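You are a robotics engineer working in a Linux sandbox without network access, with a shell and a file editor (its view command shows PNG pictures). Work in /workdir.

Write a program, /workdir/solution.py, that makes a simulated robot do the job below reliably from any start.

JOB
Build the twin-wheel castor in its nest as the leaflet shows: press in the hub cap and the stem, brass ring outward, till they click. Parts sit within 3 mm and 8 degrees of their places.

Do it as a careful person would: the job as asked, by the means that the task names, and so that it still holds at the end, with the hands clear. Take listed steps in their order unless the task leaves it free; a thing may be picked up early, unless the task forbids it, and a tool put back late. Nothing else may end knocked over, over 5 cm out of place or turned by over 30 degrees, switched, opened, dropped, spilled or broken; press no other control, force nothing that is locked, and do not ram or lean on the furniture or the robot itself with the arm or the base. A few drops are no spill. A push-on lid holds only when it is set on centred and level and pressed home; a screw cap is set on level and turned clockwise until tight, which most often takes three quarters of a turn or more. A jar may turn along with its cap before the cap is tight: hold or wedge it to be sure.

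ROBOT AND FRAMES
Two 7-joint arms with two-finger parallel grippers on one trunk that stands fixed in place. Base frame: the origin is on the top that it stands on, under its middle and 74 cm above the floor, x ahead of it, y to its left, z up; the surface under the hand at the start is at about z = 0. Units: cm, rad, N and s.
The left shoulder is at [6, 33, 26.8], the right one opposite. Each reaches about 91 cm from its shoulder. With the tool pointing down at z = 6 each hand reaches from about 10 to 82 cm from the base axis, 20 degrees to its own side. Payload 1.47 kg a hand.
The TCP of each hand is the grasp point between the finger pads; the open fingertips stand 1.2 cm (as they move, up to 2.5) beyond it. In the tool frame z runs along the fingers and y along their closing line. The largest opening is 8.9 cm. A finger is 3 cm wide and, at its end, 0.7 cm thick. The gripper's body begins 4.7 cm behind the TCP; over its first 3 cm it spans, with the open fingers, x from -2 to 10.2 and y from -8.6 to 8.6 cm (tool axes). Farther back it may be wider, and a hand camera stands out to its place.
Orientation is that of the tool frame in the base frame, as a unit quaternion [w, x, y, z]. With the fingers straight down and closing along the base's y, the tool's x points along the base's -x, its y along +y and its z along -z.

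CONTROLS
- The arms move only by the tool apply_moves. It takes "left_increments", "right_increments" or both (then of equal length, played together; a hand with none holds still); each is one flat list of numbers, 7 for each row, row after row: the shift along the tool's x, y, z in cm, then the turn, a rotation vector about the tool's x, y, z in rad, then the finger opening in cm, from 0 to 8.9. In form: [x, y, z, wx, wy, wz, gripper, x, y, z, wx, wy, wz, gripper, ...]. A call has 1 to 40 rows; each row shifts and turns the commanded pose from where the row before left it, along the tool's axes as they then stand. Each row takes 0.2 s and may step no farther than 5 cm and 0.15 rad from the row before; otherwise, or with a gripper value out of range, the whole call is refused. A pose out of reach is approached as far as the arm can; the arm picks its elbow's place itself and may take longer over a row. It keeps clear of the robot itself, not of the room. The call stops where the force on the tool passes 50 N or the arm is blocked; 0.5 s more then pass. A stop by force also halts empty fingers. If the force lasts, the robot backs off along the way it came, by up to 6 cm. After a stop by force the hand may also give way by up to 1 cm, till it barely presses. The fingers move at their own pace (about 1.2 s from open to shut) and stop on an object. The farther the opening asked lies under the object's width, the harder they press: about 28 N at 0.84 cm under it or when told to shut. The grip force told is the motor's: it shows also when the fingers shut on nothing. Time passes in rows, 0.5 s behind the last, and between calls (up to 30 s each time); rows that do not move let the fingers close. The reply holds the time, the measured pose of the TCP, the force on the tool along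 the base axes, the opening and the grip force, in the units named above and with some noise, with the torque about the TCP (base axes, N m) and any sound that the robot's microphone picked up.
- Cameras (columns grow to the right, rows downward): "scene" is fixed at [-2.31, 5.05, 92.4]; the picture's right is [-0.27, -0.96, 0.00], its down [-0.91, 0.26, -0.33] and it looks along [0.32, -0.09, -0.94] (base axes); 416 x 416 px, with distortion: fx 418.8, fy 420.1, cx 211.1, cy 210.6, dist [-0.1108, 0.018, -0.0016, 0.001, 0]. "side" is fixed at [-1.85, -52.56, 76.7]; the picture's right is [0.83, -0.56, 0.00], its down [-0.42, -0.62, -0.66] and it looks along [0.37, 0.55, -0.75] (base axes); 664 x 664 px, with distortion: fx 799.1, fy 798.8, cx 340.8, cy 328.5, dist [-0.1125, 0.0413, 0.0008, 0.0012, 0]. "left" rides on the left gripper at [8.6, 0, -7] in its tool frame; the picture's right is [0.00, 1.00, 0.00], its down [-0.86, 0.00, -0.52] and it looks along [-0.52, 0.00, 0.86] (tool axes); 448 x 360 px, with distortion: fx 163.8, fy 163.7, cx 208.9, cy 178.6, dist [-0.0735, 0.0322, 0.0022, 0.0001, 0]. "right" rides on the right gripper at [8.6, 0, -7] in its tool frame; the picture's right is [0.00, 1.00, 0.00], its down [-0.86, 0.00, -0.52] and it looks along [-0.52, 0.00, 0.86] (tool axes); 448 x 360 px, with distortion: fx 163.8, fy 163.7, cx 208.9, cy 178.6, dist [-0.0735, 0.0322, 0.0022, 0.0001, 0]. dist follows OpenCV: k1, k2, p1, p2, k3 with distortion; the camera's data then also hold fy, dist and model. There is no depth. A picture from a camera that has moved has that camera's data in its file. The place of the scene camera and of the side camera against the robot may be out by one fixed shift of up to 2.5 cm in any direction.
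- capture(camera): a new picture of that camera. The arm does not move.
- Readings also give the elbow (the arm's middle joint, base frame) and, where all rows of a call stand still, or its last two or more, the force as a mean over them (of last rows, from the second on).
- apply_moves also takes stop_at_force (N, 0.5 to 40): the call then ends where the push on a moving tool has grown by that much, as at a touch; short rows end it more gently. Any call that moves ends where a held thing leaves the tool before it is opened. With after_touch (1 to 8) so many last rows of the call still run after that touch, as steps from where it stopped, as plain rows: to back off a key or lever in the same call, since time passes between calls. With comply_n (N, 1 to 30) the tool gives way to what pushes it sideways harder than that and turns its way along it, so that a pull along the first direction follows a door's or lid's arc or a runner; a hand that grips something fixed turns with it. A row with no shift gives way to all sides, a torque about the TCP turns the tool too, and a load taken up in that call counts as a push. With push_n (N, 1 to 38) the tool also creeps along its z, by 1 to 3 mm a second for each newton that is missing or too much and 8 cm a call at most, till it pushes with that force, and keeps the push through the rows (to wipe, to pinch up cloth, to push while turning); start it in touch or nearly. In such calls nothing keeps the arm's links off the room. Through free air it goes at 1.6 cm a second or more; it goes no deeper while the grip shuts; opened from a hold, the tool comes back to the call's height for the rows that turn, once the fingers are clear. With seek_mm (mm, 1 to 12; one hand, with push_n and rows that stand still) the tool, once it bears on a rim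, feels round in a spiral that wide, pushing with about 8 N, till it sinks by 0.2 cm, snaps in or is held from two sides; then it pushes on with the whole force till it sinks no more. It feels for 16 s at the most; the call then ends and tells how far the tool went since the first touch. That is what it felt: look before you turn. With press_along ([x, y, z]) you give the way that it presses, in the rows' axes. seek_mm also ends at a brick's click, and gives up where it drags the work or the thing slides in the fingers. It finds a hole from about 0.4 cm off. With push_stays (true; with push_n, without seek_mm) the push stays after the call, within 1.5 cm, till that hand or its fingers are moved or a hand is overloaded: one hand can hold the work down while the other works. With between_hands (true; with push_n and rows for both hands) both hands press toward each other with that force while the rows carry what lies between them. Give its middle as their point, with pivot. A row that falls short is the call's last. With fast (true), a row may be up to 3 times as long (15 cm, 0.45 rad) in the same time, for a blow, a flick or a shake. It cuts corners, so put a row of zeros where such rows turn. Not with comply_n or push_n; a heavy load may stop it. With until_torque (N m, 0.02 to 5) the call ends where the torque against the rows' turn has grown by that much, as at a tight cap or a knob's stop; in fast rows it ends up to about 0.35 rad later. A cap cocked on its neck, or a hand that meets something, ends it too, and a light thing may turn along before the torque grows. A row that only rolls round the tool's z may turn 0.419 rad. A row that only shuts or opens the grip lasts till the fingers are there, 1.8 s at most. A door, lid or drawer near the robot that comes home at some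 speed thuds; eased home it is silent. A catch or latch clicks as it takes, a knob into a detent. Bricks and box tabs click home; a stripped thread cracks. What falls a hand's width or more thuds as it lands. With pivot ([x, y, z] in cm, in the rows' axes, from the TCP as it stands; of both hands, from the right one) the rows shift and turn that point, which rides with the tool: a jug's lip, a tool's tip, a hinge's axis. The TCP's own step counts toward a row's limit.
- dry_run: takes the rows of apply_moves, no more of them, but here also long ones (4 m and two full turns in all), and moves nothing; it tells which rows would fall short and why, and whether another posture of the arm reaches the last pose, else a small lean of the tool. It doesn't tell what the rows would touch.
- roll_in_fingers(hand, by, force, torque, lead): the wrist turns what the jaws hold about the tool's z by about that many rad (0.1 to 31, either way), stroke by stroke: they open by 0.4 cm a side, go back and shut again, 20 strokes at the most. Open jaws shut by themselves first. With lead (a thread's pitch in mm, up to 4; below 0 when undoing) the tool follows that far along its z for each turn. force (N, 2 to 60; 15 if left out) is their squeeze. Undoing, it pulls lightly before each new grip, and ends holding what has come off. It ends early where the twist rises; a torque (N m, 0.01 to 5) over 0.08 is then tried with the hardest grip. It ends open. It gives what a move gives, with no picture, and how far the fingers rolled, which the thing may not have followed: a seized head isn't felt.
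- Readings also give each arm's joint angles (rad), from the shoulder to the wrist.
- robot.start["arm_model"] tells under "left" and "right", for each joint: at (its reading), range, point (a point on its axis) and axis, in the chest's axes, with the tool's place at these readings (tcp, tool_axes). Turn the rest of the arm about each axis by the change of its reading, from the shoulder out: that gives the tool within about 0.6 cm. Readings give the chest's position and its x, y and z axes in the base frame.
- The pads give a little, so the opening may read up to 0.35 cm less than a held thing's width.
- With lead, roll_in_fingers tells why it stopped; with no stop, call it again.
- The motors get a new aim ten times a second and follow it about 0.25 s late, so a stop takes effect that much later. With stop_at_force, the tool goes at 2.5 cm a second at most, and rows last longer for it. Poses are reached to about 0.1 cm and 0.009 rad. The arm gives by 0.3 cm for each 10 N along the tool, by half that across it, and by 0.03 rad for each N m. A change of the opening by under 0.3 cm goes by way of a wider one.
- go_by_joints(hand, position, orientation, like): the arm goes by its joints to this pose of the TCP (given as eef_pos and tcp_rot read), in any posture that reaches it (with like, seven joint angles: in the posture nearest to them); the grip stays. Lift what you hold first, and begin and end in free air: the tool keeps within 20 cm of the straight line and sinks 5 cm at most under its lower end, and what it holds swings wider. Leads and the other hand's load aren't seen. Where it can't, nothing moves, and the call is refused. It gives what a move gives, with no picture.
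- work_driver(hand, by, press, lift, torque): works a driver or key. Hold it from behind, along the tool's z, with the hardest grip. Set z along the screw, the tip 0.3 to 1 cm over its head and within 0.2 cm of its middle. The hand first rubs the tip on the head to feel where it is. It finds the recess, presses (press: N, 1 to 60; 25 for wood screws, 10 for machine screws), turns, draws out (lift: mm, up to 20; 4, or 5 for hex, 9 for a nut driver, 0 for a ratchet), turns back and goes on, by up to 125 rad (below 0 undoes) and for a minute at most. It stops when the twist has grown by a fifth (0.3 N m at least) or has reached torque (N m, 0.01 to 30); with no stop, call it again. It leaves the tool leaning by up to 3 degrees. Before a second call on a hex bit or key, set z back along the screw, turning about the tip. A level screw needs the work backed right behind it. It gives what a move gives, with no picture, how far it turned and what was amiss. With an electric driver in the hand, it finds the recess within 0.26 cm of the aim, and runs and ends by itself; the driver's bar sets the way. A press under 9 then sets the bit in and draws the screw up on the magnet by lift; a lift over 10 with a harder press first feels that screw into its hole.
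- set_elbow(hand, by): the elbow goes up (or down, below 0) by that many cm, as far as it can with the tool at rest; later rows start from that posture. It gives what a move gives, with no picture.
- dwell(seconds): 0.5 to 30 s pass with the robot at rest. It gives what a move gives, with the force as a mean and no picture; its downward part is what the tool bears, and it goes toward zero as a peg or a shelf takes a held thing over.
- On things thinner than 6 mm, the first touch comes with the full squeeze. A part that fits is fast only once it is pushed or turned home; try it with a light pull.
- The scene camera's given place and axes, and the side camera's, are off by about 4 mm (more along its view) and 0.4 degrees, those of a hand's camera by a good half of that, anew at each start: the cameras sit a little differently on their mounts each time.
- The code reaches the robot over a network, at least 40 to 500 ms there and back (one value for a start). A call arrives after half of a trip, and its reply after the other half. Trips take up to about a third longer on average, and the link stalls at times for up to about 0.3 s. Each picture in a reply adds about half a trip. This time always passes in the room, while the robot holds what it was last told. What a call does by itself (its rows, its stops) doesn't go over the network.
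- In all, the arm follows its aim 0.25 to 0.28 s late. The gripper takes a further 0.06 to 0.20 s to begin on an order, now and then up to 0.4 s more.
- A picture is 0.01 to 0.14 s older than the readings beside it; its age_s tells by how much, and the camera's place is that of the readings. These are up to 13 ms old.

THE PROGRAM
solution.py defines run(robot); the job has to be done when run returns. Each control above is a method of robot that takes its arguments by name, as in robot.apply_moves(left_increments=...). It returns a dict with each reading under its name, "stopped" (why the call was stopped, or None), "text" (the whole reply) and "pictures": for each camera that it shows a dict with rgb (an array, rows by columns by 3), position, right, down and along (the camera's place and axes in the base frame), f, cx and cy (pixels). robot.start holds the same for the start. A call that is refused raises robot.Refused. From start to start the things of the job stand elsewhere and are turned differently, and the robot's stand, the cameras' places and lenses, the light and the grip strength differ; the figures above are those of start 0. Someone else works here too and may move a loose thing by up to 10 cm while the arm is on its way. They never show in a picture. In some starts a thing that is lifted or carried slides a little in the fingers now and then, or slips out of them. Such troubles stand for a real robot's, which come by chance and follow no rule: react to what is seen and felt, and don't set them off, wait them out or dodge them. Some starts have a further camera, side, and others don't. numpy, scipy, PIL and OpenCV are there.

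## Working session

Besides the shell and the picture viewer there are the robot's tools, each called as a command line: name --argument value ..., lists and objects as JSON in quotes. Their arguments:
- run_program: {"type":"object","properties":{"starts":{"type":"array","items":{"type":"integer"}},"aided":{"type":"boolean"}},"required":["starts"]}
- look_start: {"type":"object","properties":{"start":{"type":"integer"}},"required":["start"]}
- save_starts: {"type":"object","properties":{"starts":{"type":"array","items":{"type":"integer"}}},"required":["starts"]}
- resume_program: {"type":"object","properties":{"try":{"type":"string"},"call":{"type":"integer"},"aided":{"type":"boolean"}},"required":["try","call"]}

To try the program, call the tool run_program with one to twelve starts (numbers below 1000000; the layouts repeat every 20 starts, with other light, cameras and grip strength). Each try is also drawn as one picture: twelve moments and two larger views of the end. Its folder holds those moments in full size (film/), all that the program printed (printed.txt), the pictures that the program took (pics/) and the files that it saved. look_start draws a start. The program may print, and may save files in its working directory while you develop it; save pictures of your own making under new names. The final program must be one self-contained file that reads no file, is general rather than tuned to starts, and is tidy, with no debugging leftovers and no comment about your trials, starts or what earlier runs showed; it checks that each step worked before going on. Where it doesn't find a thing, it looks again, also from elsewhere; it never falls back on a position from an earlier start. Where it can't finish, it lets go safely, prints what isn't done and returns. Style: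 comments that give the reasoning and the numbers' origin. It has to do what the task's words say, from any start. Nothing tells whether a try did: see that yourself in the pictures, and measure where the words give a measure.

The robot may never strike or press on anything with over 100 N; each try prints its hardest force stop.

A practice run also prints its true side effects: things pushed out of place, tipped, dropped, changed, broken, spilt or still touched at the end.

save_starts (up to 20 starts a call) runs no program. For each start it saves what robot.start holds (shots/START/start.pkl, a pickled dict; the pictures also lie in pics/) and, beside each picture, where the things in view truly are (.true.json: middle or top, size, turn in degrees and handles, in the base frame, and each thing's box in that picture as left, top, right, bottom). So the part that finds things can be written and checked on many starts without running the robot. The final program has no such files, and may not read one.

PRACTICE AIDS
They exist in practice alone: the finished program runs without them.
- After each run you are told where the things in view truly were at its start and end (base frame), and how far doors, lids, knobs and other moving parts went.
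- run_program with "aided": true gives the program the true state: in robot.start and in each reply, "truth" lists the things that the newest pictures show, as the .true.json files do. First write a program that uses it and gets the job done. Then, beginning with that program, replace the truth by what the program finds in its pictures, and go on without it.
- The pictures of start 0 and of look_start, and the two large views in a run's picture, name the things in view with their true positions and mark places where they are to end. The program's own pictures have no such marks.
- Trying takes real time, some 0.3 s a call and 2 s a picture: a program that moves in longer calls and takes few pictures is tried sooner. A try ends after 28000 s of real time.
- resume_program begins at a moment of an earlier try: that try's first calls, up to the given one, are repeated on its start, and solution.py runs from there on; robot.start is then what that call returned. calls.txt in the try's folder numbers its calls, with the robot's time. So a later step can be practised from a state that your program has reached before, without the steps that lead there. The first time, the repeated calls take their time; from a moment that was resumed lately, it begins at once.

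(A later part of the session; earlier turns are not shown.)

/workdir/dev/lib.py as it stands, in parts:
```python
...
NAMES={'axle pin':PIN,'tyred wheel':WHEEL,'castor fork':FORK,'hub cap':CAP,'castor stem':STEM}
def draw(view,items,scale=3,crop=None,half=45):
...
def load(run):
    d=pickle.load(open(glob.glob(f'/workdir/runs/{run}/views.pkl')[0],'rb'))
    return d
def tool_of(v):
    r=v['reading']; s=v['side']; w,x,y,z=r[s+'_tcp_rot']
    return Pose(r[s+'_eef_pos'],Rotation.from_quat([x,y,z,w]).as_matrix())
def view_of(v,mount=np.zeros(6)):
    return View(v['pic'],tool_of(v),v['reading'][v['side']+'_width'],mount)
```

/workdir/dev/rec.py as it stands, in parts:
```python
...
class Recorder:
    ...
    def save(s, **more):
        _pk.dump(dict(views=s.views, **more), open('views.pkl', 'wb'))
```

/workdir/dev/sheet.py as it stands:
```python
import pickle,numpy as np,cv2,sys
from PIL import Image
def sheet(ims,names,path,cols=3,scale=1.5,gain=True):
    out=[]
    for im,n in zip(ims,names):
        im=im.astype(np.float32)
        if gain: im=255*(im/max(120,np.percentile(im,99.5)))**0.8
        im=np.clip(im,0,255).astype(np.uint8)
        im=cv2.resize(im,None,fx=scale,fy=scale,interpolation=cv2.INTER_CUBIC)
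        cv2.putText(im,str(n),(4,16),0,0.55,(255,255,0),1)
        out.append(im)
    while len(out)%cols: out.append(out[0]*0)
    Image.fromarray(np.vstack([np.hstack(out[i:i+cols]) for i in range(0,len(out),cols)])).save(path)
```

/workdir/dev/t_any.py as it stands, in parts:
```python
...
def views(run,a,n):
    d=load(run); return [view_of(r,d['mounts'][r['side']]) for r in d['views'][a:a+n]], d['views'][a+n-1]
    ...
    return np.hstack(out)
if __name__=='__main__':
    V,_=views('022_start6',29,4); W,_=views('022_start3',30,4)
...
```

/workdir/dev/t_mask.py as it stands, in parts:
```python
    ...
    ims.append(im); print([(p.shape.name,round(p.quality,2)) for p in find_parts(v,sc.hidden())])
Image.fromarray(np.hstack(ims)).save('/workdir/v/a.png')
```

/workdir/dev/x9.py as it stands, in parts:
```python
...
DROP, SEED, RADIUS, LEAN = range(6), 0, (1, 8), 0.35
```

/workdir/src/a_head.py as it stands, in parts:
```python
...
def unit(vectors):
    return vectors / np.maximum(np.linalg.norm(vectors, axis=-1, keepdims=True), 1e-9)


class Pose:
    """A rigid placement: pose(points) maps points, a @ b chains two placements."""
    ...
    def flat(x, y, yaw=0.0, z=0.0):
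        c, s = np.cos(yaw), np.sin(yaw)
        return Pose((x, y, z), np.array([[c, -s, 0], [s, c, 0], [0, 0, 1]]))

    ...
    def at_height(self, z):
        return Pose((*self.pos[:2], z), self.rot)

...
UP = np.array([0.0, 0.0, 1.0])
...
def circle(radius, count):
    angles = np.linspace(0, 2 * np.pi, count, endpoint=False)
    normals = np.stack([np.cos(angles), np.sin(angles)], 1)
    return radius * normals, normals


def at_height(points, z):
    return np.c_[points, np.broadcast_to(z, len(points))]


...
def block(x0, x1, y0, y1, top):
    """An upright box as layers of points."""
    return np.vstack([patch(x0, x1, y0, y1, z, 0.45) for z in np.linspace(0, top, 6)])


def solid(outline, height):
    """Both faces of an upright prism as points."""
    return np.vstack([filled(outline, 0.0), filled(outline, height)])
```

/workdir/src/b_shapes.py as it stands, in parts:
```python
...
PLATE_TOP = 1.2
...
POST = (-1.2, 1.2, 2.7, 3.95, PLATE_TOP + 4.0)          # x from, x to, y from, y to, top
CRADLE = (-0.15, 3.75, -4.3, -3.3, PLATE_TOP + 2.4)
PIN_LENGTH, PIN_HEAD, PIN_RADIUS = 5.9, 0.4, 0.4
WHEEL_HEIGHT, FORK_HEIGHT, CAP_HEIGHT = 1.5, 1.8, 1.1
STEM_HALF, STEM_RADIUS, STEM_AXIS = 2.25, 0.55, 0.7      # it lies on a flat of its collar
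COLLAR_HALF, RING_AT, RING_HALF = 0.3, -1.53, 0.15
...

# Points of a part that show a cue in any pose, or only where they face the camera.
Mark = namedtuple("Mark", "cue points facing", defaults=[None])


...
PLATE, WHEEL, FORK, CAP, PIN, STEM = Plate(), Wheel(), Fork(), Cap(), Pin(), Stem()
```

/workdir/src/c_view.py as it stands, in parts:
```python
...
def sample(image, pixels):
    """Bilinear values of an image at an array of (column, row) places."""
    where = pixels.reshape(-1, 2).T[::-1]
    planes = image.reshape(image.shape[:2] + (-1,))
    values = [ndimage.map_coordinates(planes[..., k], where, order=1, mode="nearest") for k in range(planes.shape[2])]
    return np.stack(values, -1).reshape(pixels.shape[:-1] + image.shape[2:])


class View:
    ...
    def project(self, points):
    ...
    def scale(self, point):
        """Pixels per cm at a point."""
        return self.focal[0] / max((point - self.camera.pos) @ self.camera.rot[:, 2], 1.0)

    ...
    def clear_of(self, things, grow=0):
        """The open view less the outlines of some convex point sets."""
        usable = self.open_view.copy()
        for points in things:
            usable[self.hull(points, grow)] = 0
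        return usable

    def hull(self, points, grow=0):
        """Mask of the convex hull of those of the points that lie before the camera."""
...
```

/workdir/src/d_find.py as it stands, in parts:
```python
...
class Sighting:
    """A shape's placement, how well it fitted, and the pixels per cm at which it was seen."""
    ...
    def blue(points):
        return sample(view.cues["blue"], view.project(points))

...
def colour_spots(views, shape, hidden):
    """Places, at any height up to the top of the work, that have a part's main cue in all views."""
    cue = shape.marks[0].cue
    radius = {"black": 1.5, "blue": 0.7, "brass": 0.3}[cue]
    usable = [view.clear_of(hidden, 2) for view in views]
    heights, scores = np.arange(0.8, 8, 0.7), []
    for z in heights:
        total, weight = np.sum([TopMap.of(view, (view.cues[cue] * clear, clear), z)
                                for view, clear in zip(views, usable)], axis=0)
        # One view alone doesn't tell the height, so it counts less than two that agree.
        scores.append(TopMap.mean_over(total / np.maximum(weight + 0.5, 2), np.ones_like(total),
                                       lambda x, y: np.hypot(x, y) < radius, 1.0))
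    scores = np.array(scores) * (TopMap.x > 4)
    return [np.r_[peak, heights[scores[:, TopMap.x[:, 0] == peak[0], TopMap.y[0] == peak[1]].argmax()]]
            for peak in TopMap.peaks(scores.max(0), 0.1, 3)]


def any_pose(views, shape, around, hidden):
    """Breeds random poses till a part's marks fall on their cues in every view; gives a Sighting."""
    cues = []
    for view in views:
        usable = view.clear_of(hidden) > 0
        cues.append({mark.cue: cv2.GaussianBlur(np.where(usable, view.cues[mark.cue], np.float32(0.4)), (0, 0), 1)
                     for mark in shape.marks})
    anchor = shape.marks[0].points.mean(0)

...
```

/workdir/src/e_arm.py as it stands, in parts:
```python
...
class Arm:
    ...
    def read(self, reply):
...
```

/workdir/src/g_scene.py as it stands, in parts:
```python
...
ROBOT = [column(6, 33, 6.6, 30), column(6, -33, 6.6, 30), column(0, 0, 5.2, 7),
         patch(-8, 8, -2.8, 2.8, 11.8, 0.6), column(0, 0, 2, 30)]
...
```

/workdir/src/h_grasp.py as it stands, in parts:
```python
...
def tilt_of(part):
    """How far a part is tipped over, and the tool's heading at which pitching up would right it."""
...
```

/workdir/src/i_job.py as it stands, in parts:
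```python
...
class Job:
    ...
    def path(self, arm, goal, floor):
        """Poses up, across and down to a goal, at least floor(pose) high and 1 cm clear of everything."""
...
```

```bash
cd /workdir; grep -n -B12 -A6 -m1 -E "STOP.*(50|force on)" runs/023_start10/log.txt | cut -c1-300; echo; sed -n '120,140p' runs/023_start10/log.txt | cut -c1-260
```

```text
140-# TROUBLE Trouble("the left hand didn't get where it was sent")
141-134 apply l  3r d[0.0, 0.0, 0.0] g8.9 t196.5 p[33.96, 24.82, 20.18] yaw125.4 z[-0.002, -0.004] F[-0.03, 0.3, 0.18] T[0.01, -0.01, 0.03] w8.9 f0.0 j7 0.14
142-135 apply l  1r d[0.01, -0.0, -0.08] g8.9 t197.3 p[33.96, 24.82, 20.18] yaw125.4 z[-0.002, -0.004] F[0.2, 0.2, 0.9] T[0.02, -0.01, 0.01] w8.9 f0.1 j7 0.14
143-136 dwell l  t198.4 p[33.96, 24.82, 20.18] yaw125.4 z[-0.002, -0.004] F[-0.29, -0.09, 0.25] T[0.05, 0.03, -0.03] w8.9 f0.1 j7 0.14
144-137 captu l  | view 24
145-# TROUBLE IndexError('list index out of range')
146-138 apply l  3r d[0.0, 0.0, 0.0] g8.9 t201.3 p[33.96, 24.82, 20.18] yaw125.4 z[-0.002, -0.004] F[-0.08, 0.01, 0.14] T[-0.03, 0.0, 0.0] w8.9 f0.1 j7 0.14
147-139 apply l  1r d[0.0, 0.0, 0.0] g8.9 t202.2 p[33.96, 24.82, 20.18] yaw125.4 z[-0.002, -0.004] F[-0.24, -0.29, 0.07] T[0.01, 0.0, -0.01] w8.9 f0.0 j7 0.14
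148-140 dwell l  t203.3 p[33.96, 24.82, 20.18] yaw125.4 z[-0.002, -0.004] F[-0.11, 0.02, -0.1] T[-0.02, 0.02, 0.0] w8.9 f0.0 j7 0.14
149-141 captu l  | view 25
150-142 apply l  15r d[-29.13, 2.21, -10.85] g8.9 t206.6 p[33.89, 24.82, 21.54] yaw125.4 z[0.003, -0.004] F[-1.4, 0.7, -2.2] T[-0.02, -0.22, 0.0] w8.9 f0.1 j7 0.13 | left hand out of reach, approached as far as the arm can: row 1 (row 1: the arm would meet the other arm; short by 1.4 cm and 0.0 rad)
151-143 dry_r r  9r d[-28.27, 34.59, 24.62] g7.0 | every row is in reach
152:144 apply r  22r d[-31.42, 31.93, 16.31] g3.1 t209.1 p[43.02, 18.44, 20.89] yaw176.3 z[-0.018, 0.001] F[0.4, -0.3, -2.4] T[0.02, 0.01, 0.0] w3.07 f0.1 j7 0.94 STOP  the force on the tool passed its limit at 50 N (the reading | right hand out of reach, approached as far as the arm can: row 7 (row
153-# TROUBLE Trouble("the right hand didn't get where it was sent")
154-145 apply r  3r d[0.0, 0.0, 0.0] g3.7 t210.6 p[43.24, 18.55, 21.34] yaw176.3 z[0.01, 0.014] F[0.06, 0.09, -0.03] T[0.02, -0.03, -0.01] w3.68 f0.0 j7 0.95
155-146 apply r  1r d[0.2, -0.12, -0.45] g3.7 t211.4 p[43.45, 18.66, 21.79] yaw176.2 z[0.037, 0.023] F[0.1, -0.2, -0.3] T[-0.01, 0.0, 0.05] w3.68 f0.0 j7 0.96
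156-147 dwell r  t212.5 p[43.42, 18.68, 21.8] yaw176.2 z[0.037, 0.023] F[-0.1, 0.21, -0.01] T[0.01, -0.02, 0.0] w3.68 f0.0 j7 0.96
157-148 captu r  | view 26
158-149 apply r  27r d[-55.55, 34.81, -10.05] g3.7 t219.3 p[43.34, 18.59, 26.59] yaw176.4 z[0.042, 0.015] F[0.0, -0.2, 0.4] T[0.01, -0.01, 0.01] w3.68 f0.1 j7 0.96 | right hand out of reach, approached as far as the arm can: row 2 (row 2: the arm would meet the other arm; short by 1.4 cm and 0.0 rad

114 dry_r l  8r d[19.0, -33.24, 10.96] g8.9 | left hand would fall short: row 5, 6, 7, 8 (row 5: the arm would meet the other arm; short by 8.9 cm and 0.209 rad; no clear posture reaches the last pose from here; it does with the tool turned by [-0.524, 0.052, 
115 dry_r l  8r d[34.56, -18.24, 10.94] g8.9 | left hand would fall short: row 5, 6, 7, 8 (row 5: the arm would meet the other arm; short by 8.9 cm and 0.122 rad; no clear posture reaches the last pose from here; it does with the tool turned by [-0.506, 0.122,
116 dry_r l  9r d[32.57, 4.5, 10.94] g8.9 | left hand would fall short: row 5, 6, 7, 8, 9 (row 5: the arm would meet the other arm; short by 2.0 cm and 0.105 rad; no clear posture reaches the last pose from here; it does with the tool turned by [-0.506, 0.157,
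117 dry_r l  11r d[-9.14, -26.5, 10.99] g8.9 | left hand would fall short: row 7, 8, 9, 10, 11 (row 7: the arm would meet the other arm; short by 4.7 cm and 0.332 rad; no clear posture reaches the last pose from here; it does with the tool turned by [-0.192, 0
118 dry_r l  9r d[33.48, -30.57, 25.06] g8.9 | left hand would fall short: row 5, 6, 7, 8, 9 (row 5: the arm would meet the other arm; short by 3.1 cm and 0.052 rad; no clear posture reaches the last pose from here; it does with the tool turned by [-0.192, -0.
119 dry_r l  9r d[29.36, -33.33, 25.07] g8.9 | left hand would fall short: row 5, 6, 7, 8, 9 (row 5: the arm would meet the other arm; short by 3.2 cm and 0.07 rad; no clear posture reaches the last pose from here; it does with the tool turned by [-0.227, -0.1
120 dry_r l  9r d[37.12, -27.15, 25.06] g8.9 | left hand would fall short: row 5, 6, 7, 8, 9 (row 5: the arm would meet the other arm; short by 3.2 cm and 0.035 rad; no clear posture reaches the last pose from here; it does with the tool turned by [-0.122, -0.
121 dry_r l  9r d[24.92, -35.37, 25.07] g8.9 | left hand would fall short: row 5, 6, 7, 8, 9 (row 5: the arm would meet the other arm; short by 3.2 cm and 0.087 rad; no clear posture reaches the last pose from here; it does with the tool turned by [-0.122, -0.
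122 dry_r l  9r d[40.19, -23.16, 25.05] g8.9 | left hand would fall short: row 5, 6, 7, 8, 9 (row 5: the arm would meet the other arm; short by 3.2 cm and 0.017 rad; no clear posture reaches the last pose from here; it does with the tool turned by [-0.07, -0.2
123 dry_r l  9r d[20.28, -36.64, 25.07] g8.9 | left hand would fall short: row 5, 6, 7, 8, 9 (row 5: the arm would meet the other arm; short by 3.2 cm and 0.105 rad; another posture of the arm reaches the last pose)
124 dry_r l  9r d[42.58, -18.71, 25.05] g8.9 | left hand would fall short: row 5, 6, 7, 8, 9 (row 5: the arm would meet the other arm; short by 3.1 cm and 0.0 rad; no clear posture reaches the last pose from here; it does with the tool turned by [0.0, -0.262, 
125 dry_r l  9r d[15.58, -37.12, 25.08] g8.9 | left hand would fall short: row 5, 6, 7, 8, 9 (row 5: the arm would meet the other arm; short by 3.2 cm and 0.122 rad; another posture of the arm reaches the last pose)
126 dry_r l  9r d[44.23, -13.94, 25.05] g8.9 | left hand would fall short: row 5, 6, 7, 8, 9 (row 5: the arm would meet the other arm; short by 3.1 cm and 0.017 rad; no clear posture reaches the last pose from here; it does with the tool turned by [0.07, -0.24
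127 dry_r l  9r d[10.98, -36.84, 25.08] g8.9 | left hand would fall short: row 5, 6, 7, 8, 9 (row 5: the arm would meet the other arm; short by 3.1 cm and 0.14 rad; another posture of the arm reaches the last pose)
128 dry_r l  9r d[45.08, -8.98, 25.05] g8.9 | left hand would fall short: row 5, 6, 7, 8, 9 (row 5: the arm would meet the other arm; short by 3.1 cm and 0.035 rad; no clear posture reaches the last pose from here; it does with the tool turned by [0.14, -0.227
129 dry_r l  10r d[5.87, -35.97, 25.09] g8.9 | left hand would fall short: row 6, 7, 8, 9, 10 (row 6: the arm would meet the other arm; short by 7.1 cm and 0.349 rad; another posture of the arm reaches the last pose)
130 dry_r l  9r d[45.12, -3.98, 25.05] g8.9 | left hand would fall short: row 5, 6, 7, 8, 9 (row 5: the arm would meet the other arm; short by 3.1 cm and 0.052 rad; no clear posture reaches the last pose from here; it does with the tool turned by [0.192, -0.19
131 dry_r l  11r d[1.2, -34.55, 25.1] g8.9 | left hand would fall short: row 6, 7, 8, 9, 10, 11 (row 6: the arm would meet the other arm; short by 3.5 cm and 0.192 rad; another posture of the arm reaches the last pose)
132 dry_r l  9r d[44.37, 0.91, 25.05] g8.9 | left hand would fall short: row 5, 6, 7, 8, 9 (row 5: the arm would meet the other arm; short by 3.1 cm and 0.07 rad; no clear posture reaches the last pose from here; it does with the tool turned by [0.227, -0.122,
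133 apply l  20r d[44.7, 1.83, 10.93] g8.9 t195.2 p[33.95, 24.83, 20.1] yaw125.4 z[-0.004, -0.003] F[-0.7, -0.4, -0.7] T[-0.02, 0.01, 0.0] w8.9 f0.0 j7 0.14 | left hand out of reach, approached as far as the arm can: row 14 (row 14: the arm would meet the othe
# TROUBLE Trouble("the left hand didn't get where it was sent")
```

View /workdir/runs/023_start10/film.png

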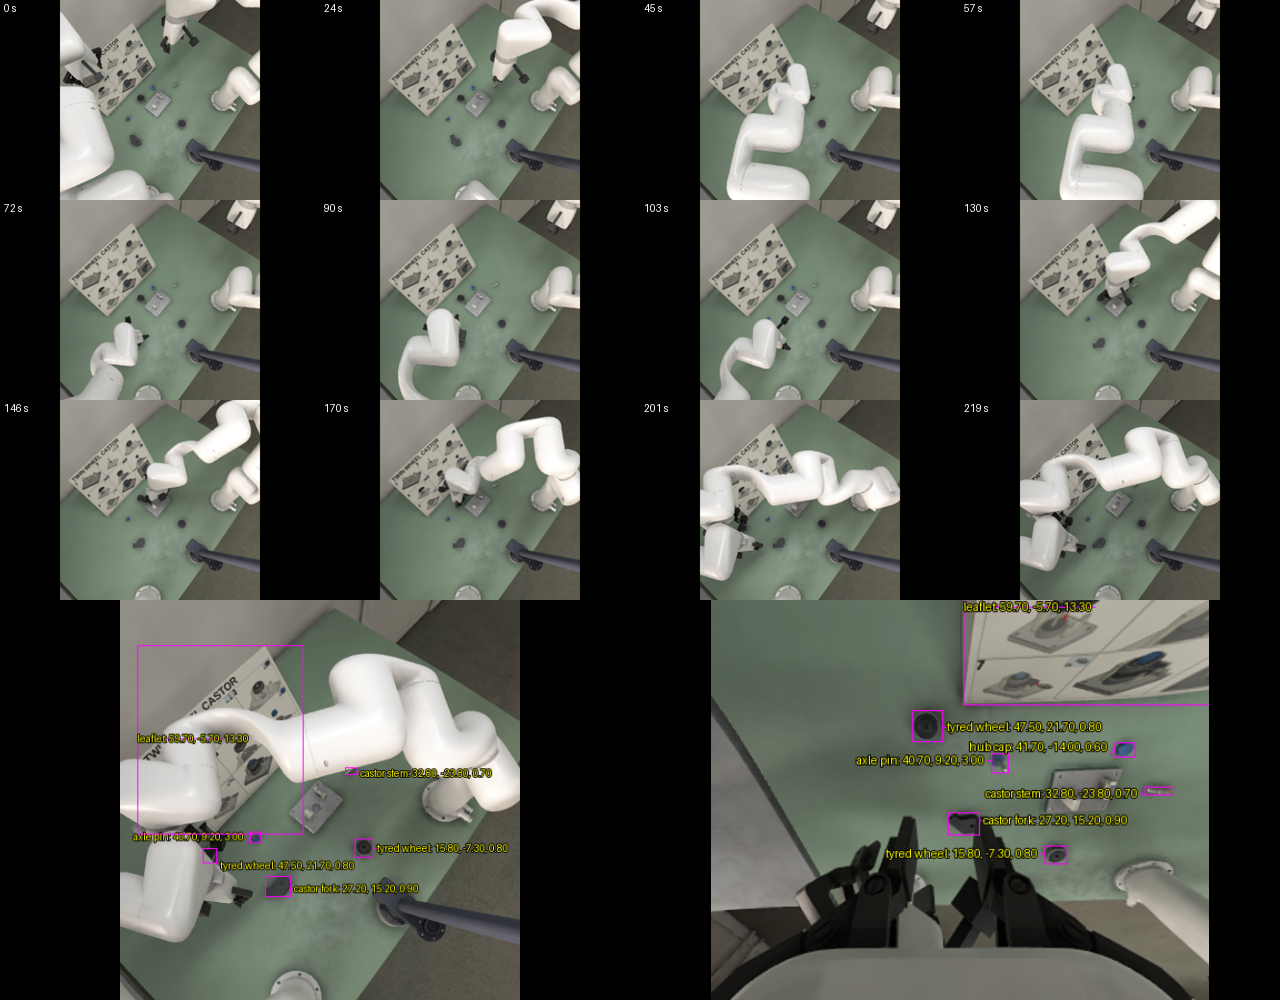

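```bash
cd /workdir; sed -n '104,120p' runs/023_start10/log.txt | cut -c1-400; grep '^144 ' runs/023_start10/log.txt | cut -c150-600
```

```text
100 apply r  3r d[0.0, 0.0, 0.0] g0.0 t171.6 p[42.87, -4.3, 2.5] yaw-150.0 z[-0.002, -0.001] F[0.15, 0.08, 0.14] T[0.04, 0.02, -0.01] w5.0 f27.1 j7 -0.07
101 apply r  3r d[0.0, 0.0, 0.0] g0.0 t172.9 p[42.87, -4.3, 2.5] yaw-150.0 z[-0.002, -0.001] F[0.02, -0.02, 0.13] T[0.0, 0.02, -0.02] w5.0 f27.8 j7 -0.07
102 dwell r  t174.0 p[42.87, -4.3, 2.5] yaw-150.0 z[-0.002, -0.001] F[0.07, 0.14, 0.3] T[0.01, 0.0, -0.02] w5.0 f27.3 j7 -0.07
103 captu r  | view 22
# took wheel right yaw -150 lean -0.0 open 0.0 x -0.05 near-far [0.01 0.  ] q 0.72 w 5.0
104 apply r  14r d[1.68, -27.02, -6.55] g0.0 t178.2 p[41.49, 23.57, 7.68] yaw167.5 z[0.752, -0.165] F[0.0, 0.0, 0.6] T[-0.01, -0.03, 0.0] w5.0 f28.0 j7 1.70
105 apply r  3r d[0.0, 0.0, 0.0] g7.0 t180.1 p[41.48, 23.57, 7.67] yaw167.4 z[0.752, -0.167] F[0.2, -0.1, -0.03] T[0.03, -0.01, 0.0] w6.97 f0.0 j7 1.70
106 apply r  13r d[8.7, -0.02, -10.66] g7.0 t183.5 p[43.42, 23.16, 22.11] yaw167.3 z[-0.002, 0.0] F[-0.2, -0.3, 0.1] T[0.04, 0.03, -0.02] w6.97 f0.1 j7 1.08
107 dwell r  t184.6 p[43.41, 23.16, 22.11] yaw167.3 z[-0.002, 0.0] F[-0.14, 0.18, -0.12] T[-0.03, -0.04, 0.01] w6.97 f0.0 j7 1.08
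108 captu r  | view 23
# DROP wheel {'name': 'tyred wheel', 'centre': [47.5, 21.7, 0.8], 'size': [5.0, 5.0, 1.5], 'yaw': -119.0, 'tilt': 0, 'foot_top_z': [0.0, 1.5]}
109 apply r  28r d[-53.87, 41.57, -8.92] g7.0 t186.2 p[43.45, 23.12, 27.3] yaw167.3 z[0.0, 0.004] F[0.0, 0.6, -0.7] T[0.02, 0.01, 0.01] w6.97 f0.1 j7 1.14 | right hand out of reach, approached as far as the arm can: row 2 (row 2: the arm is stretched; short by 0.8 cm and 0.0 rad)
110 dry_r l  8r d[18.78, -33.38, 18.96] g8.9 | left hand would fall short: row 5, 6, 7, 8 (row 5: the arm would meet the other arm; short by 6.2 cm and 0.14 rad; no clear posture reaches the last pose from here; it does with the tool turned by [-0.332, 0.401, 0.0] rad about the base axes)
111 dry_r l  8r d[34.64, -18.1, 18.94] g8.9 | left hand would fall short: row 5, 6, 7, 8 (row 5: the arm would meet the other arm; short by 6.4 cm and 0.087 rad; no clear posture reaches the last pose from here; it does with the tool turned by [-0.506, 0.122, 0.0] rad about the base axes)
112 dry_r l  9r d[32.57, 4.5, 18.94] g8.9 | left hand would fall short: row 5, 6, 7, 8, 9 (row 5: the arm would meet the other arm; short by 2.0 cm and 0.105 rad; no clear posture reaches the last pose from here; it does with the tool turned by [-0.506, 0.157, 0.0] rad about the base axes)
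113 dry_r l  11r d[-9.14, -26.5, 18.99] g8.9 | left hand would fall short: row 7, 8, 9, 10, 11 (row 7: the arm would meet the other arm; short by 4.7 cm and 0.332 rad; no clear posture reaches the last pose from here; it does with the tool turned by [-0.471, 0.209, 0.0] rad about the base axes)
114 dry_r l  8r d[19.0, -33.24, 10.96] g8.9 | left hand would fall short: row 5, 6, 7, 8 (row 5: the arm would meet the other arm; short by 8.9 cm and 0.209 rad; no clear posture reaches the last pose from here; it does with the tool turned by [-0.524, 0.052, 0.0] rad about the base axes)
1 j7 0.94 STOP  the force on the tool passed its limit at 50 N (the reading | right hand out of reach, approached as far as the arm can: row 7 (row 7: the arm would meet the other arm; short by 3.2 cm and 0.017 rad) | the left wrist leant on something, up to 20 N
```

```bash
cd /workdir/dev; cat > cases.py <<'E'
from lib import *
import re,ast,os
def cases(prefixes):
    out=[]
    for p in prefixes:
      for run in sorted(glob.glob(f'/workdir/runs/{p}*')):
        if not os.path.exists(run+'/views.pkl'): continue
        name=os.path.basename(run); d=load(name); L=open(run+'/log.txt').read().split('\n'); cur=None
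        nest=[n for n in d['nests'].values() if n]
        if not nest: continue
        nest=Pose.flat(*nest[0][0][:2],nest[0][1])
        for l in L:
            if l.startswith('# DROP') and '{' in l:
                t=ast.literal_eval(l[l.index('{'):]); cur=dict(run=name,t=t,shape=NAMES[t['name']],idx=[],nest=nest,d=d); out.append(cur)
            elif l.startswith('# calibrated') and cur: cur['idx']=[]
            elif l.startswith('# took') or l.startswith('# TROUBLE'): cur=None
            elif cur and '| view' in l:
                i=int(l.split('view')[-1]); tool=tool_of(d['views'][i])
                if np.linalg.norm(tool.pos[:2]-cur['t']['centre'][:2])<0.5: cur['idx'].append(i)
    for c in out:
        c['views']=[view_of(c['d']['views'][i],c['d']['mounts'][c['d']['views'][i]['side']]) for i in c['idx']]
    return [c for c in out if len(c['idx'])>=2]
if __name__=='__main__':
    C=cases(['023']); ims=[]
    for k,c in enumerate(C):
        print(k,c['run'],c['shape'].name,c['t']['centre'],c['t']['tilt'],len(c['idx']))
        im=draw(c['views'][0],[],2,np.array(c['t']['centre']),45); cv2.putText(im,f"{k} {c['t']['tilt']}",(4,14),0,0.5,(255,255,0),1); ims.append(im)
    while len(ims)%7: ims.append(ims[0]*0)
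    Image.fromarray(np.vstack([np.hstack(ims[i:i+7]) for i in range(0,len(ims),7)])).save('/workdir/v/a.png')
E
python3 cases.py
```

```text
0 023_start0 axle pin [23.7, -6.6, 0.8] 99 4
1 023_start0 wheel [27.1, -6.0, 1.5] 18 4
2 023_start0 stem [24.4, -23.1, 0.7] 90 4
3 023_start1 wheel [41.6, 31.5, 0.8] 0 4
4 023_start12 axle pin [37.3, 2.2, 1.8] 103 4
5 023_start12 hub cap [34.1, 7.5, 2.4] 82 4
6 023_start12 fork [37.3, 3.4, 2.1] 90 4
7 023_start13 wheel [32.5, 32.3, 0.8] 0 4
8 023_start13 stem [32.4, 0.9, 0.7] 90 4
9 023_start13 hub cap [62.6, -26.6, 1.2] 82 4
10 023_start13 axle pin [26.5, -7.2, 0.8] 99 4
11 023_start14 fork [32.6, 34.7, 0.9] 90 4
12 023_start14 axle pin [26.7, 5.4, 1.4] 112 4
13 023_start14 wheel [23.7, 21.3, 0.8] 0 4
14 023_start15 stem [32.0, -16.0, 0.7] 90 4
15 023_start15 hub cap [19.0, -19.2, 0.6] 0 3
16 023_start5 stem [20.3, -17.7, 0.7] 90 4
17 023_start5 axle pin [35.3, -2.7, 1.8] 94 3
18 023_start8 hub cap [42.6, 0.0, 0.6] 180 4
```

View /workdir/v/a.png

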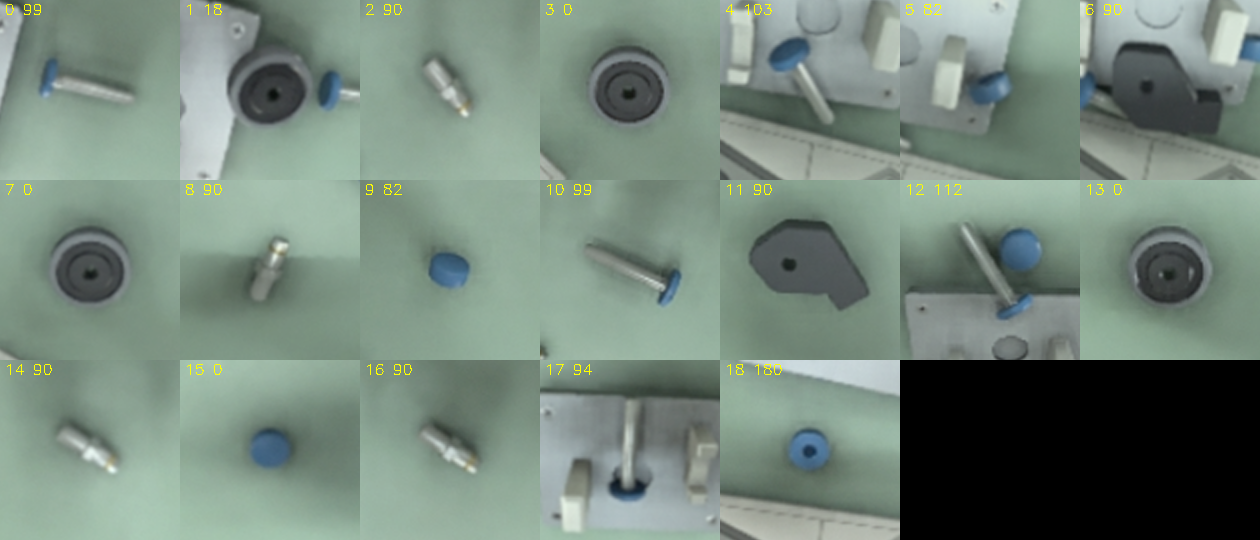

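```bash
cd /workdir; python3 - <<'E'
import re
p='src/b_shapes.py'; s=open(p).read()
s=s.replace('''# Points of a part that show a cue in any pose, or only where they face the camera.
Mark = namedtuple("Mark", "cue points facing", defaults=[None])
''','''# A piece of a part's skin that shows a cue: points, and at each the normal times the area it stands for.
Skin = namedtuple("Skin", "cue points areas")


def face(cue, outline, z, up, inner=0.0, weight=1.0):
    """A level face inside an outline, from the share `inner` of the way out from its middle."""
    middle, points, areas = outline.mean(0), [], []
    spokes = outline - middle
    wedges = np.abs(np.sum(spokes * np.roll(spokes, 1, 0)[:, ::-1] * [1, -1], 1)) / 2
    bounds = np.linspace(inner, 1, int(3 * (1 - inner)) + 2)
    for low, high in zip(bounds, bounds[1:]):
        points.append(at_height(middle + spokes * (low + high) / 2, z))
        areas.append(np.outer(wedges * (high ** 2 - low ** 2) * weight, up * UP))
    return Skin(cue, np.vstack(points), np.vstack(areas))


def wall(cue, outline, low, high, weight=1.0):
    """The upright wall along an outline."""
    points, normals = outline
    count = max(2, int((high - low) / 0.5))
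    area = np.linalg.norm(points[1] - points[0]) * (high - low) / count * weight
    return Skin(cue, np.vstack([at_height(points, z) for z in np.linspace(low, high, 2 * count + 1)[1::2]]),
                np.tile(at_height(normals * area, 0.0), (count, 1)))
''')
s=re.sub(r'''    marks = \[Mark\("black", at_height\(circle\(1.9.*?\)\)\)\]\n''','''    skins = [face("black", circle(2.05, 14)[0], WHEEL_HEIGHT, 1), face("black", circle(2.05, 14)[0], 0.0, -1),
             face("tyre", circle(2.45, 14)[0], WHEEL_HEIGHT, 1, 0.85), face("tyre", circle(2.45, 14)[0], 0.0, -1, 0.85),
             wall("tyre", circle(2.5, 18), 0.1, WHEEL_HEIGHT - 0.1)]
''',s,flags=re.S,count=1)
s=re.sub(r'''    marks = \[Mark\("black", at_height\(\(outline.*?1\.7\)\)\]\n''','''    skins = [face("black", outline[0][::3], FORK_HEIGHT, 1), face("black", outline[0][::3], 0.0, -1),
             wall("black", (outline[0][::3], outline[1][::3]), 0.0, FORK_HEIGHT)]
''',s,flags=re.S,count=1)
s=re.sub(r'''    marks = \[Mark\("blue", at_height\(circle\(1.1, 12.*?# its bore\n''','''    skins = [face("blue", circle(1.1, 10)[0], CAP_HEIGHT, 1), face("blue", circle(1.2, 10)[0], 0.0, -1),
             wall("blue", circle(1.2, 16), 0.0, CAP_HEIGHT - 0.1),
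             face("bore", circle(0.3, 4)[0], 0.0, -1, weight=4), face("plain", circle(0.3, 4)[0], CAP_HEIGHT, 1, weight=4)]
''',s,flags=re.S,count=1)
s=re.sub(r'''    marks = \[Mark\("blue", at_height\(circle\(1.05.*?12\)\)\]\n''','''    skins = [face("blue", circle(1.2, 10)[0], PIN_HEAD, 1, 0.4), face("blue", circle(1.2, 10)[0], 0.0, -1),
             wall("blue", circle(1.2, 16), 0.0, PIN_HEAD), wall("steel", circle(PIN_RADIUS, 8), 0.9, PIN_LENGTH, 0.6)]
''',s,flags=re.S,count=1)
s=re.sub(r'''    marks = \[Mark\("brass".*?12\)\)\]\n''','''    skins = [wall("brass", circle(STEM_RADIUS, 8), RING_AT - RING_HALF, RING_AT + RING_HALF, 4),
             wall("steel", circle(STEM_RADIUS, 8), -STEM_HALF, STEM_HALF)]
    # The skins were made upright; the stem lies along y.
    skins = [Skin(cue, points[:, [0, 2, 1]] + [0, 0, STEM_AXIS], areas[:, [0, 2, 1]]) for cue, points, areas in skins]
''',s,flags=re.S,count=1)
assert 'Mark' not in s
open(p,'w').write(s)

p='src/d_find.py'; s=open(p).read()
s=s.replace("shape.marks[0].cue","shape.skins[0].cue")
i=s.index('def any_pose')
s=s[:i]+'''def evidence(view, hidden, plate):
    """For each cue of a skin, a picture of how much speaks for it (1) or against it (-1)."""
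    cues, on_plate = view.cues, view.hull(plate, 1)
    colourless = (1 - cues["blue"]) * (1 - cues["black"])
    # The cap's bore is a small dark spot in the blue.
    bore = np.clip(cv2.morphologyEx(view.image[..., 2], cv2.MORPH_BLACKHAT, np.ones((11, 11))) / 0.4, 0, 1)
    # The plate is as grey as tyres and steel are.
    shares = {**cues, "bore": bore, "plain": 1 - bore,
              "tyre": np.where(on_plate, 0.5, cues["grey"]) * colourless,
              "steel": np.where(on_plate, cues["thin"] * colourless, cues["grey"])}
    usable = view.clear_of(hidden)
    return {cue: (2 * share - 1) * usable for cue, share in shares.items()}


def any_pose(views, shape, around, hidden, plate):
    """Breeds random poses till a part's skin covers most of its cues in every view; gives a Sighting."""
    pictures = [evidence(view, hidden, plate) for view in views]

    def score(places, turns):
        matrices, covered, shown = turns.as_matrix(), 0, 0
        for cue, points, areas in shape.skins:
            points = places[:, None] + np.einsum("nij,kj->nki", matrices, points - shape.middle)
            for view, picture in zip(views, pictures):
                facing = np.maximum(np.einsum("ni,nij->nj", unit(view.camera.pos - places), matrices) @ areas.T, 0)
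                values = np.where(points[..., 2] < -0.15, -3, sample(picture[cue], view.project(points)))
                covered, shown = covered + np.sum(facing * values, 1), shown + facing.sum(1)
        return covered, covered / shown

    def breed(seed):
        random = np.random.default_rng(seed)
        places = around + random.normal(0, 0.5 * shape.radius + 0.5 * shape.middle[2], (2000, 3))
        turns = Rotation.from_quat(random.normal(size=(2000, 4)))
        for spread in np.geomspace(0.5, 0.03, 18):
            parents = np.tile(np.argsort(-score(places, turns)[0])[:50], 6)
            change = random.normal(0, spread, (len(parents), 6)) * (np.arange(len(parents)) >= 50)[:, None]
            places, turns = places[parents] + change[:, :3], Rotation.from_rotvec(change[:, 3:]) * turns[parents]
        covered, share = score(places[:1], turns[:1])
        pose = Pose(places[0], turns[0].as_matrix()) @ Pose(-shape.middle)
        return covered[0], Sighting(shape, pose, share[0], views[0].scale(around))

    return max(map(breed, range(5)), key=lambda result: result[0])[1]
'''
open(p,'w').write(s)
E
cat > dev/t_any.py <<'E'
from cases import *
TM={PIN:(0,0,2.95),WHEEL:(0,0,0.75),FORK:(0.5,-1.27,0.9),CAP:(0,0,0.55),STEM:(0,0,0.7)}
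def overlay(v,part,at,txt):
    im=draw(v,[],2); 
    for sk in part.shape.skins:
        P=part.pose(sk.points); f=(sk.areas@part.pose.rot.T)@(v.camera.pos-part.middle)>0
        for uv in v.project(P[f]): cv2.circle(im,tuple(int(x) for x in np.round((uv+.5)*2-.5)),1,{'brass':(255,255,0),'bore':(255,255,255)}.get(sk.cue,(255,0,0)),-1)
    c=(v.project(at)+.5)*2; im=cv2.getRectSubPix(im,(180,180),(float(c[0]),float(c[1]))); cv2.putText(im,txt,(4,14),0,0.5,(255,255,0),1); return im
if __name__=='__main__':
  C=cases(sys.argv[1].split(',')); ims=[]; only=[int(a) for a in sys.argv[2:]]
  for k,c in enumerate(C):
    if only and k not in only: continue
    t0=time.time(); n=c['nest']; sh=c['shape']; tc=np.array(c['t']['centre'])
    hidden=ROBOT+[n(block(*POST)),n(block(*CRADLE))]
    spot=min(colour_spots(c['views'],sh,hidden),key=lambda s:np.linalg.norm(s-tc),default=tc+9)
    part=any_pose(c['views'],sh,spot,hidden,n(solid(PLATE.outline[0],PLATE_TOP)))
    print(k,sh.name,'spot',(spot-tc).round(1),'q',round(part.quality,2),'err',(part.pose(TM[sh])-tc).round(1),'tilt',round(np.degrees(tilt_of(part)[0])),'true',c['t']['tilt'],round(time.time()-t0,1),'s')
    ims.append(overlay(c['views'][0],part,tc,str(k)))
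  while len(ims)%7: ims.append(ims[0]*0)
  Image.fromarray(np.vstack([np.hstack(ims[i:i+7]) for i in range(0,len(ims),7)])).save('/workdir/v/a.png')
E
cd dev; python3 t_any.py 023
```

```text
0 axle pin spot [ 2.6 -0.2  0.7] q 0.14 err [-0.1 -0.  -0. ] tilt 96 true 99 8.6 s
1 wheel spot [0.1 0.  1.4] q 0.45 err [ 0.   0.  -0.1] tilt 20 true 18 10.5 s
2 stem spot [-0.9  1.1  0.1] q 0.08 err [ 0.  -0.1 -0.2] tilt 3 true 90 4.1 s
3 wheel spot [-0.1  0.   1.4] q 0.49 err [-0.   0.  -0.2] tilt 2 true 0 9.9 s
4 axle pin spot [-2.  -1.7  1.1] q 0.23 err [-0.3  0.1 -0.4] tilt 108 true 103 8.7 s
5 hub cap spot [-0.1  0.2 -0.2] q 0.25 err [-0.1 -0.2  0.1] tilt 81 true 82 6.9 s
6 fork spot [ 9.7 34.4  0.1] q 0.05 err [ 9.8 35.3 -1. ] tilt 162 true 90 13.5 s
7 wheel spot [-0.2 -0.   1.4] q 0.5 err [-0.   0.  -0.2] tilt 3 true 0 8.5 s
8 stem spot [-1.4  0.6  0.1] q 0.04 err [ 0.1 -0.  -0.2] tilt 5 true 90 4.9 s
9 hub cap spot [ 0.4 -0.1  0.3] q 0.54 err [ 0.   0.  -0.1] tilt 87 true 82 7.2 s
10 axle pin spot [-2.8  0.2  0.7] q 0.12 err [ 0.   0.  -0.1] tilt 99 true 99 8.9 s
11 fork spot [-0.4 -1.   2. ] q -0.37 err [-1.1  0.   0.7] tilt 109 true 90 13.0 s
12 axle pin spot [-1.2  1.8 -0.6] q 0.39 err [-0.2  1.3  1.6] tilt 19 true 112 9.6 s
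13 wheel spot [  2.8 -23.    1.4] q 0.27 err [  2.8 -24.9  -0.4] tilt 2 true 0 10.7 s
14 stem spot [29.8 14.5  5.7] q 0.16 err [32.5 16.   3. ] tilt 59 true 90 4.9 s
15 hub cap spot [-0.2 -0.1  0.2] q 0.76 err [ 0.  -0.1 -0.2] tilt 25 true 0 6.4 s
16 stem spot [-1.3  0.7  0.1] q 0.04 err [ 0.1 -0.  -0.1] tilt 0 true 90 4.6 s
17 axle pin spot [-2.8 -0.3  0.4] q 0.3 err [-0.1 -0.2 -0.2] tilt 96 true 94 7.5 s
18 hub cap spot [-0.1  0.   0.2] q 0.6 err [ 0.  0. -0.] tilt 154 true 180 7.4 s
```

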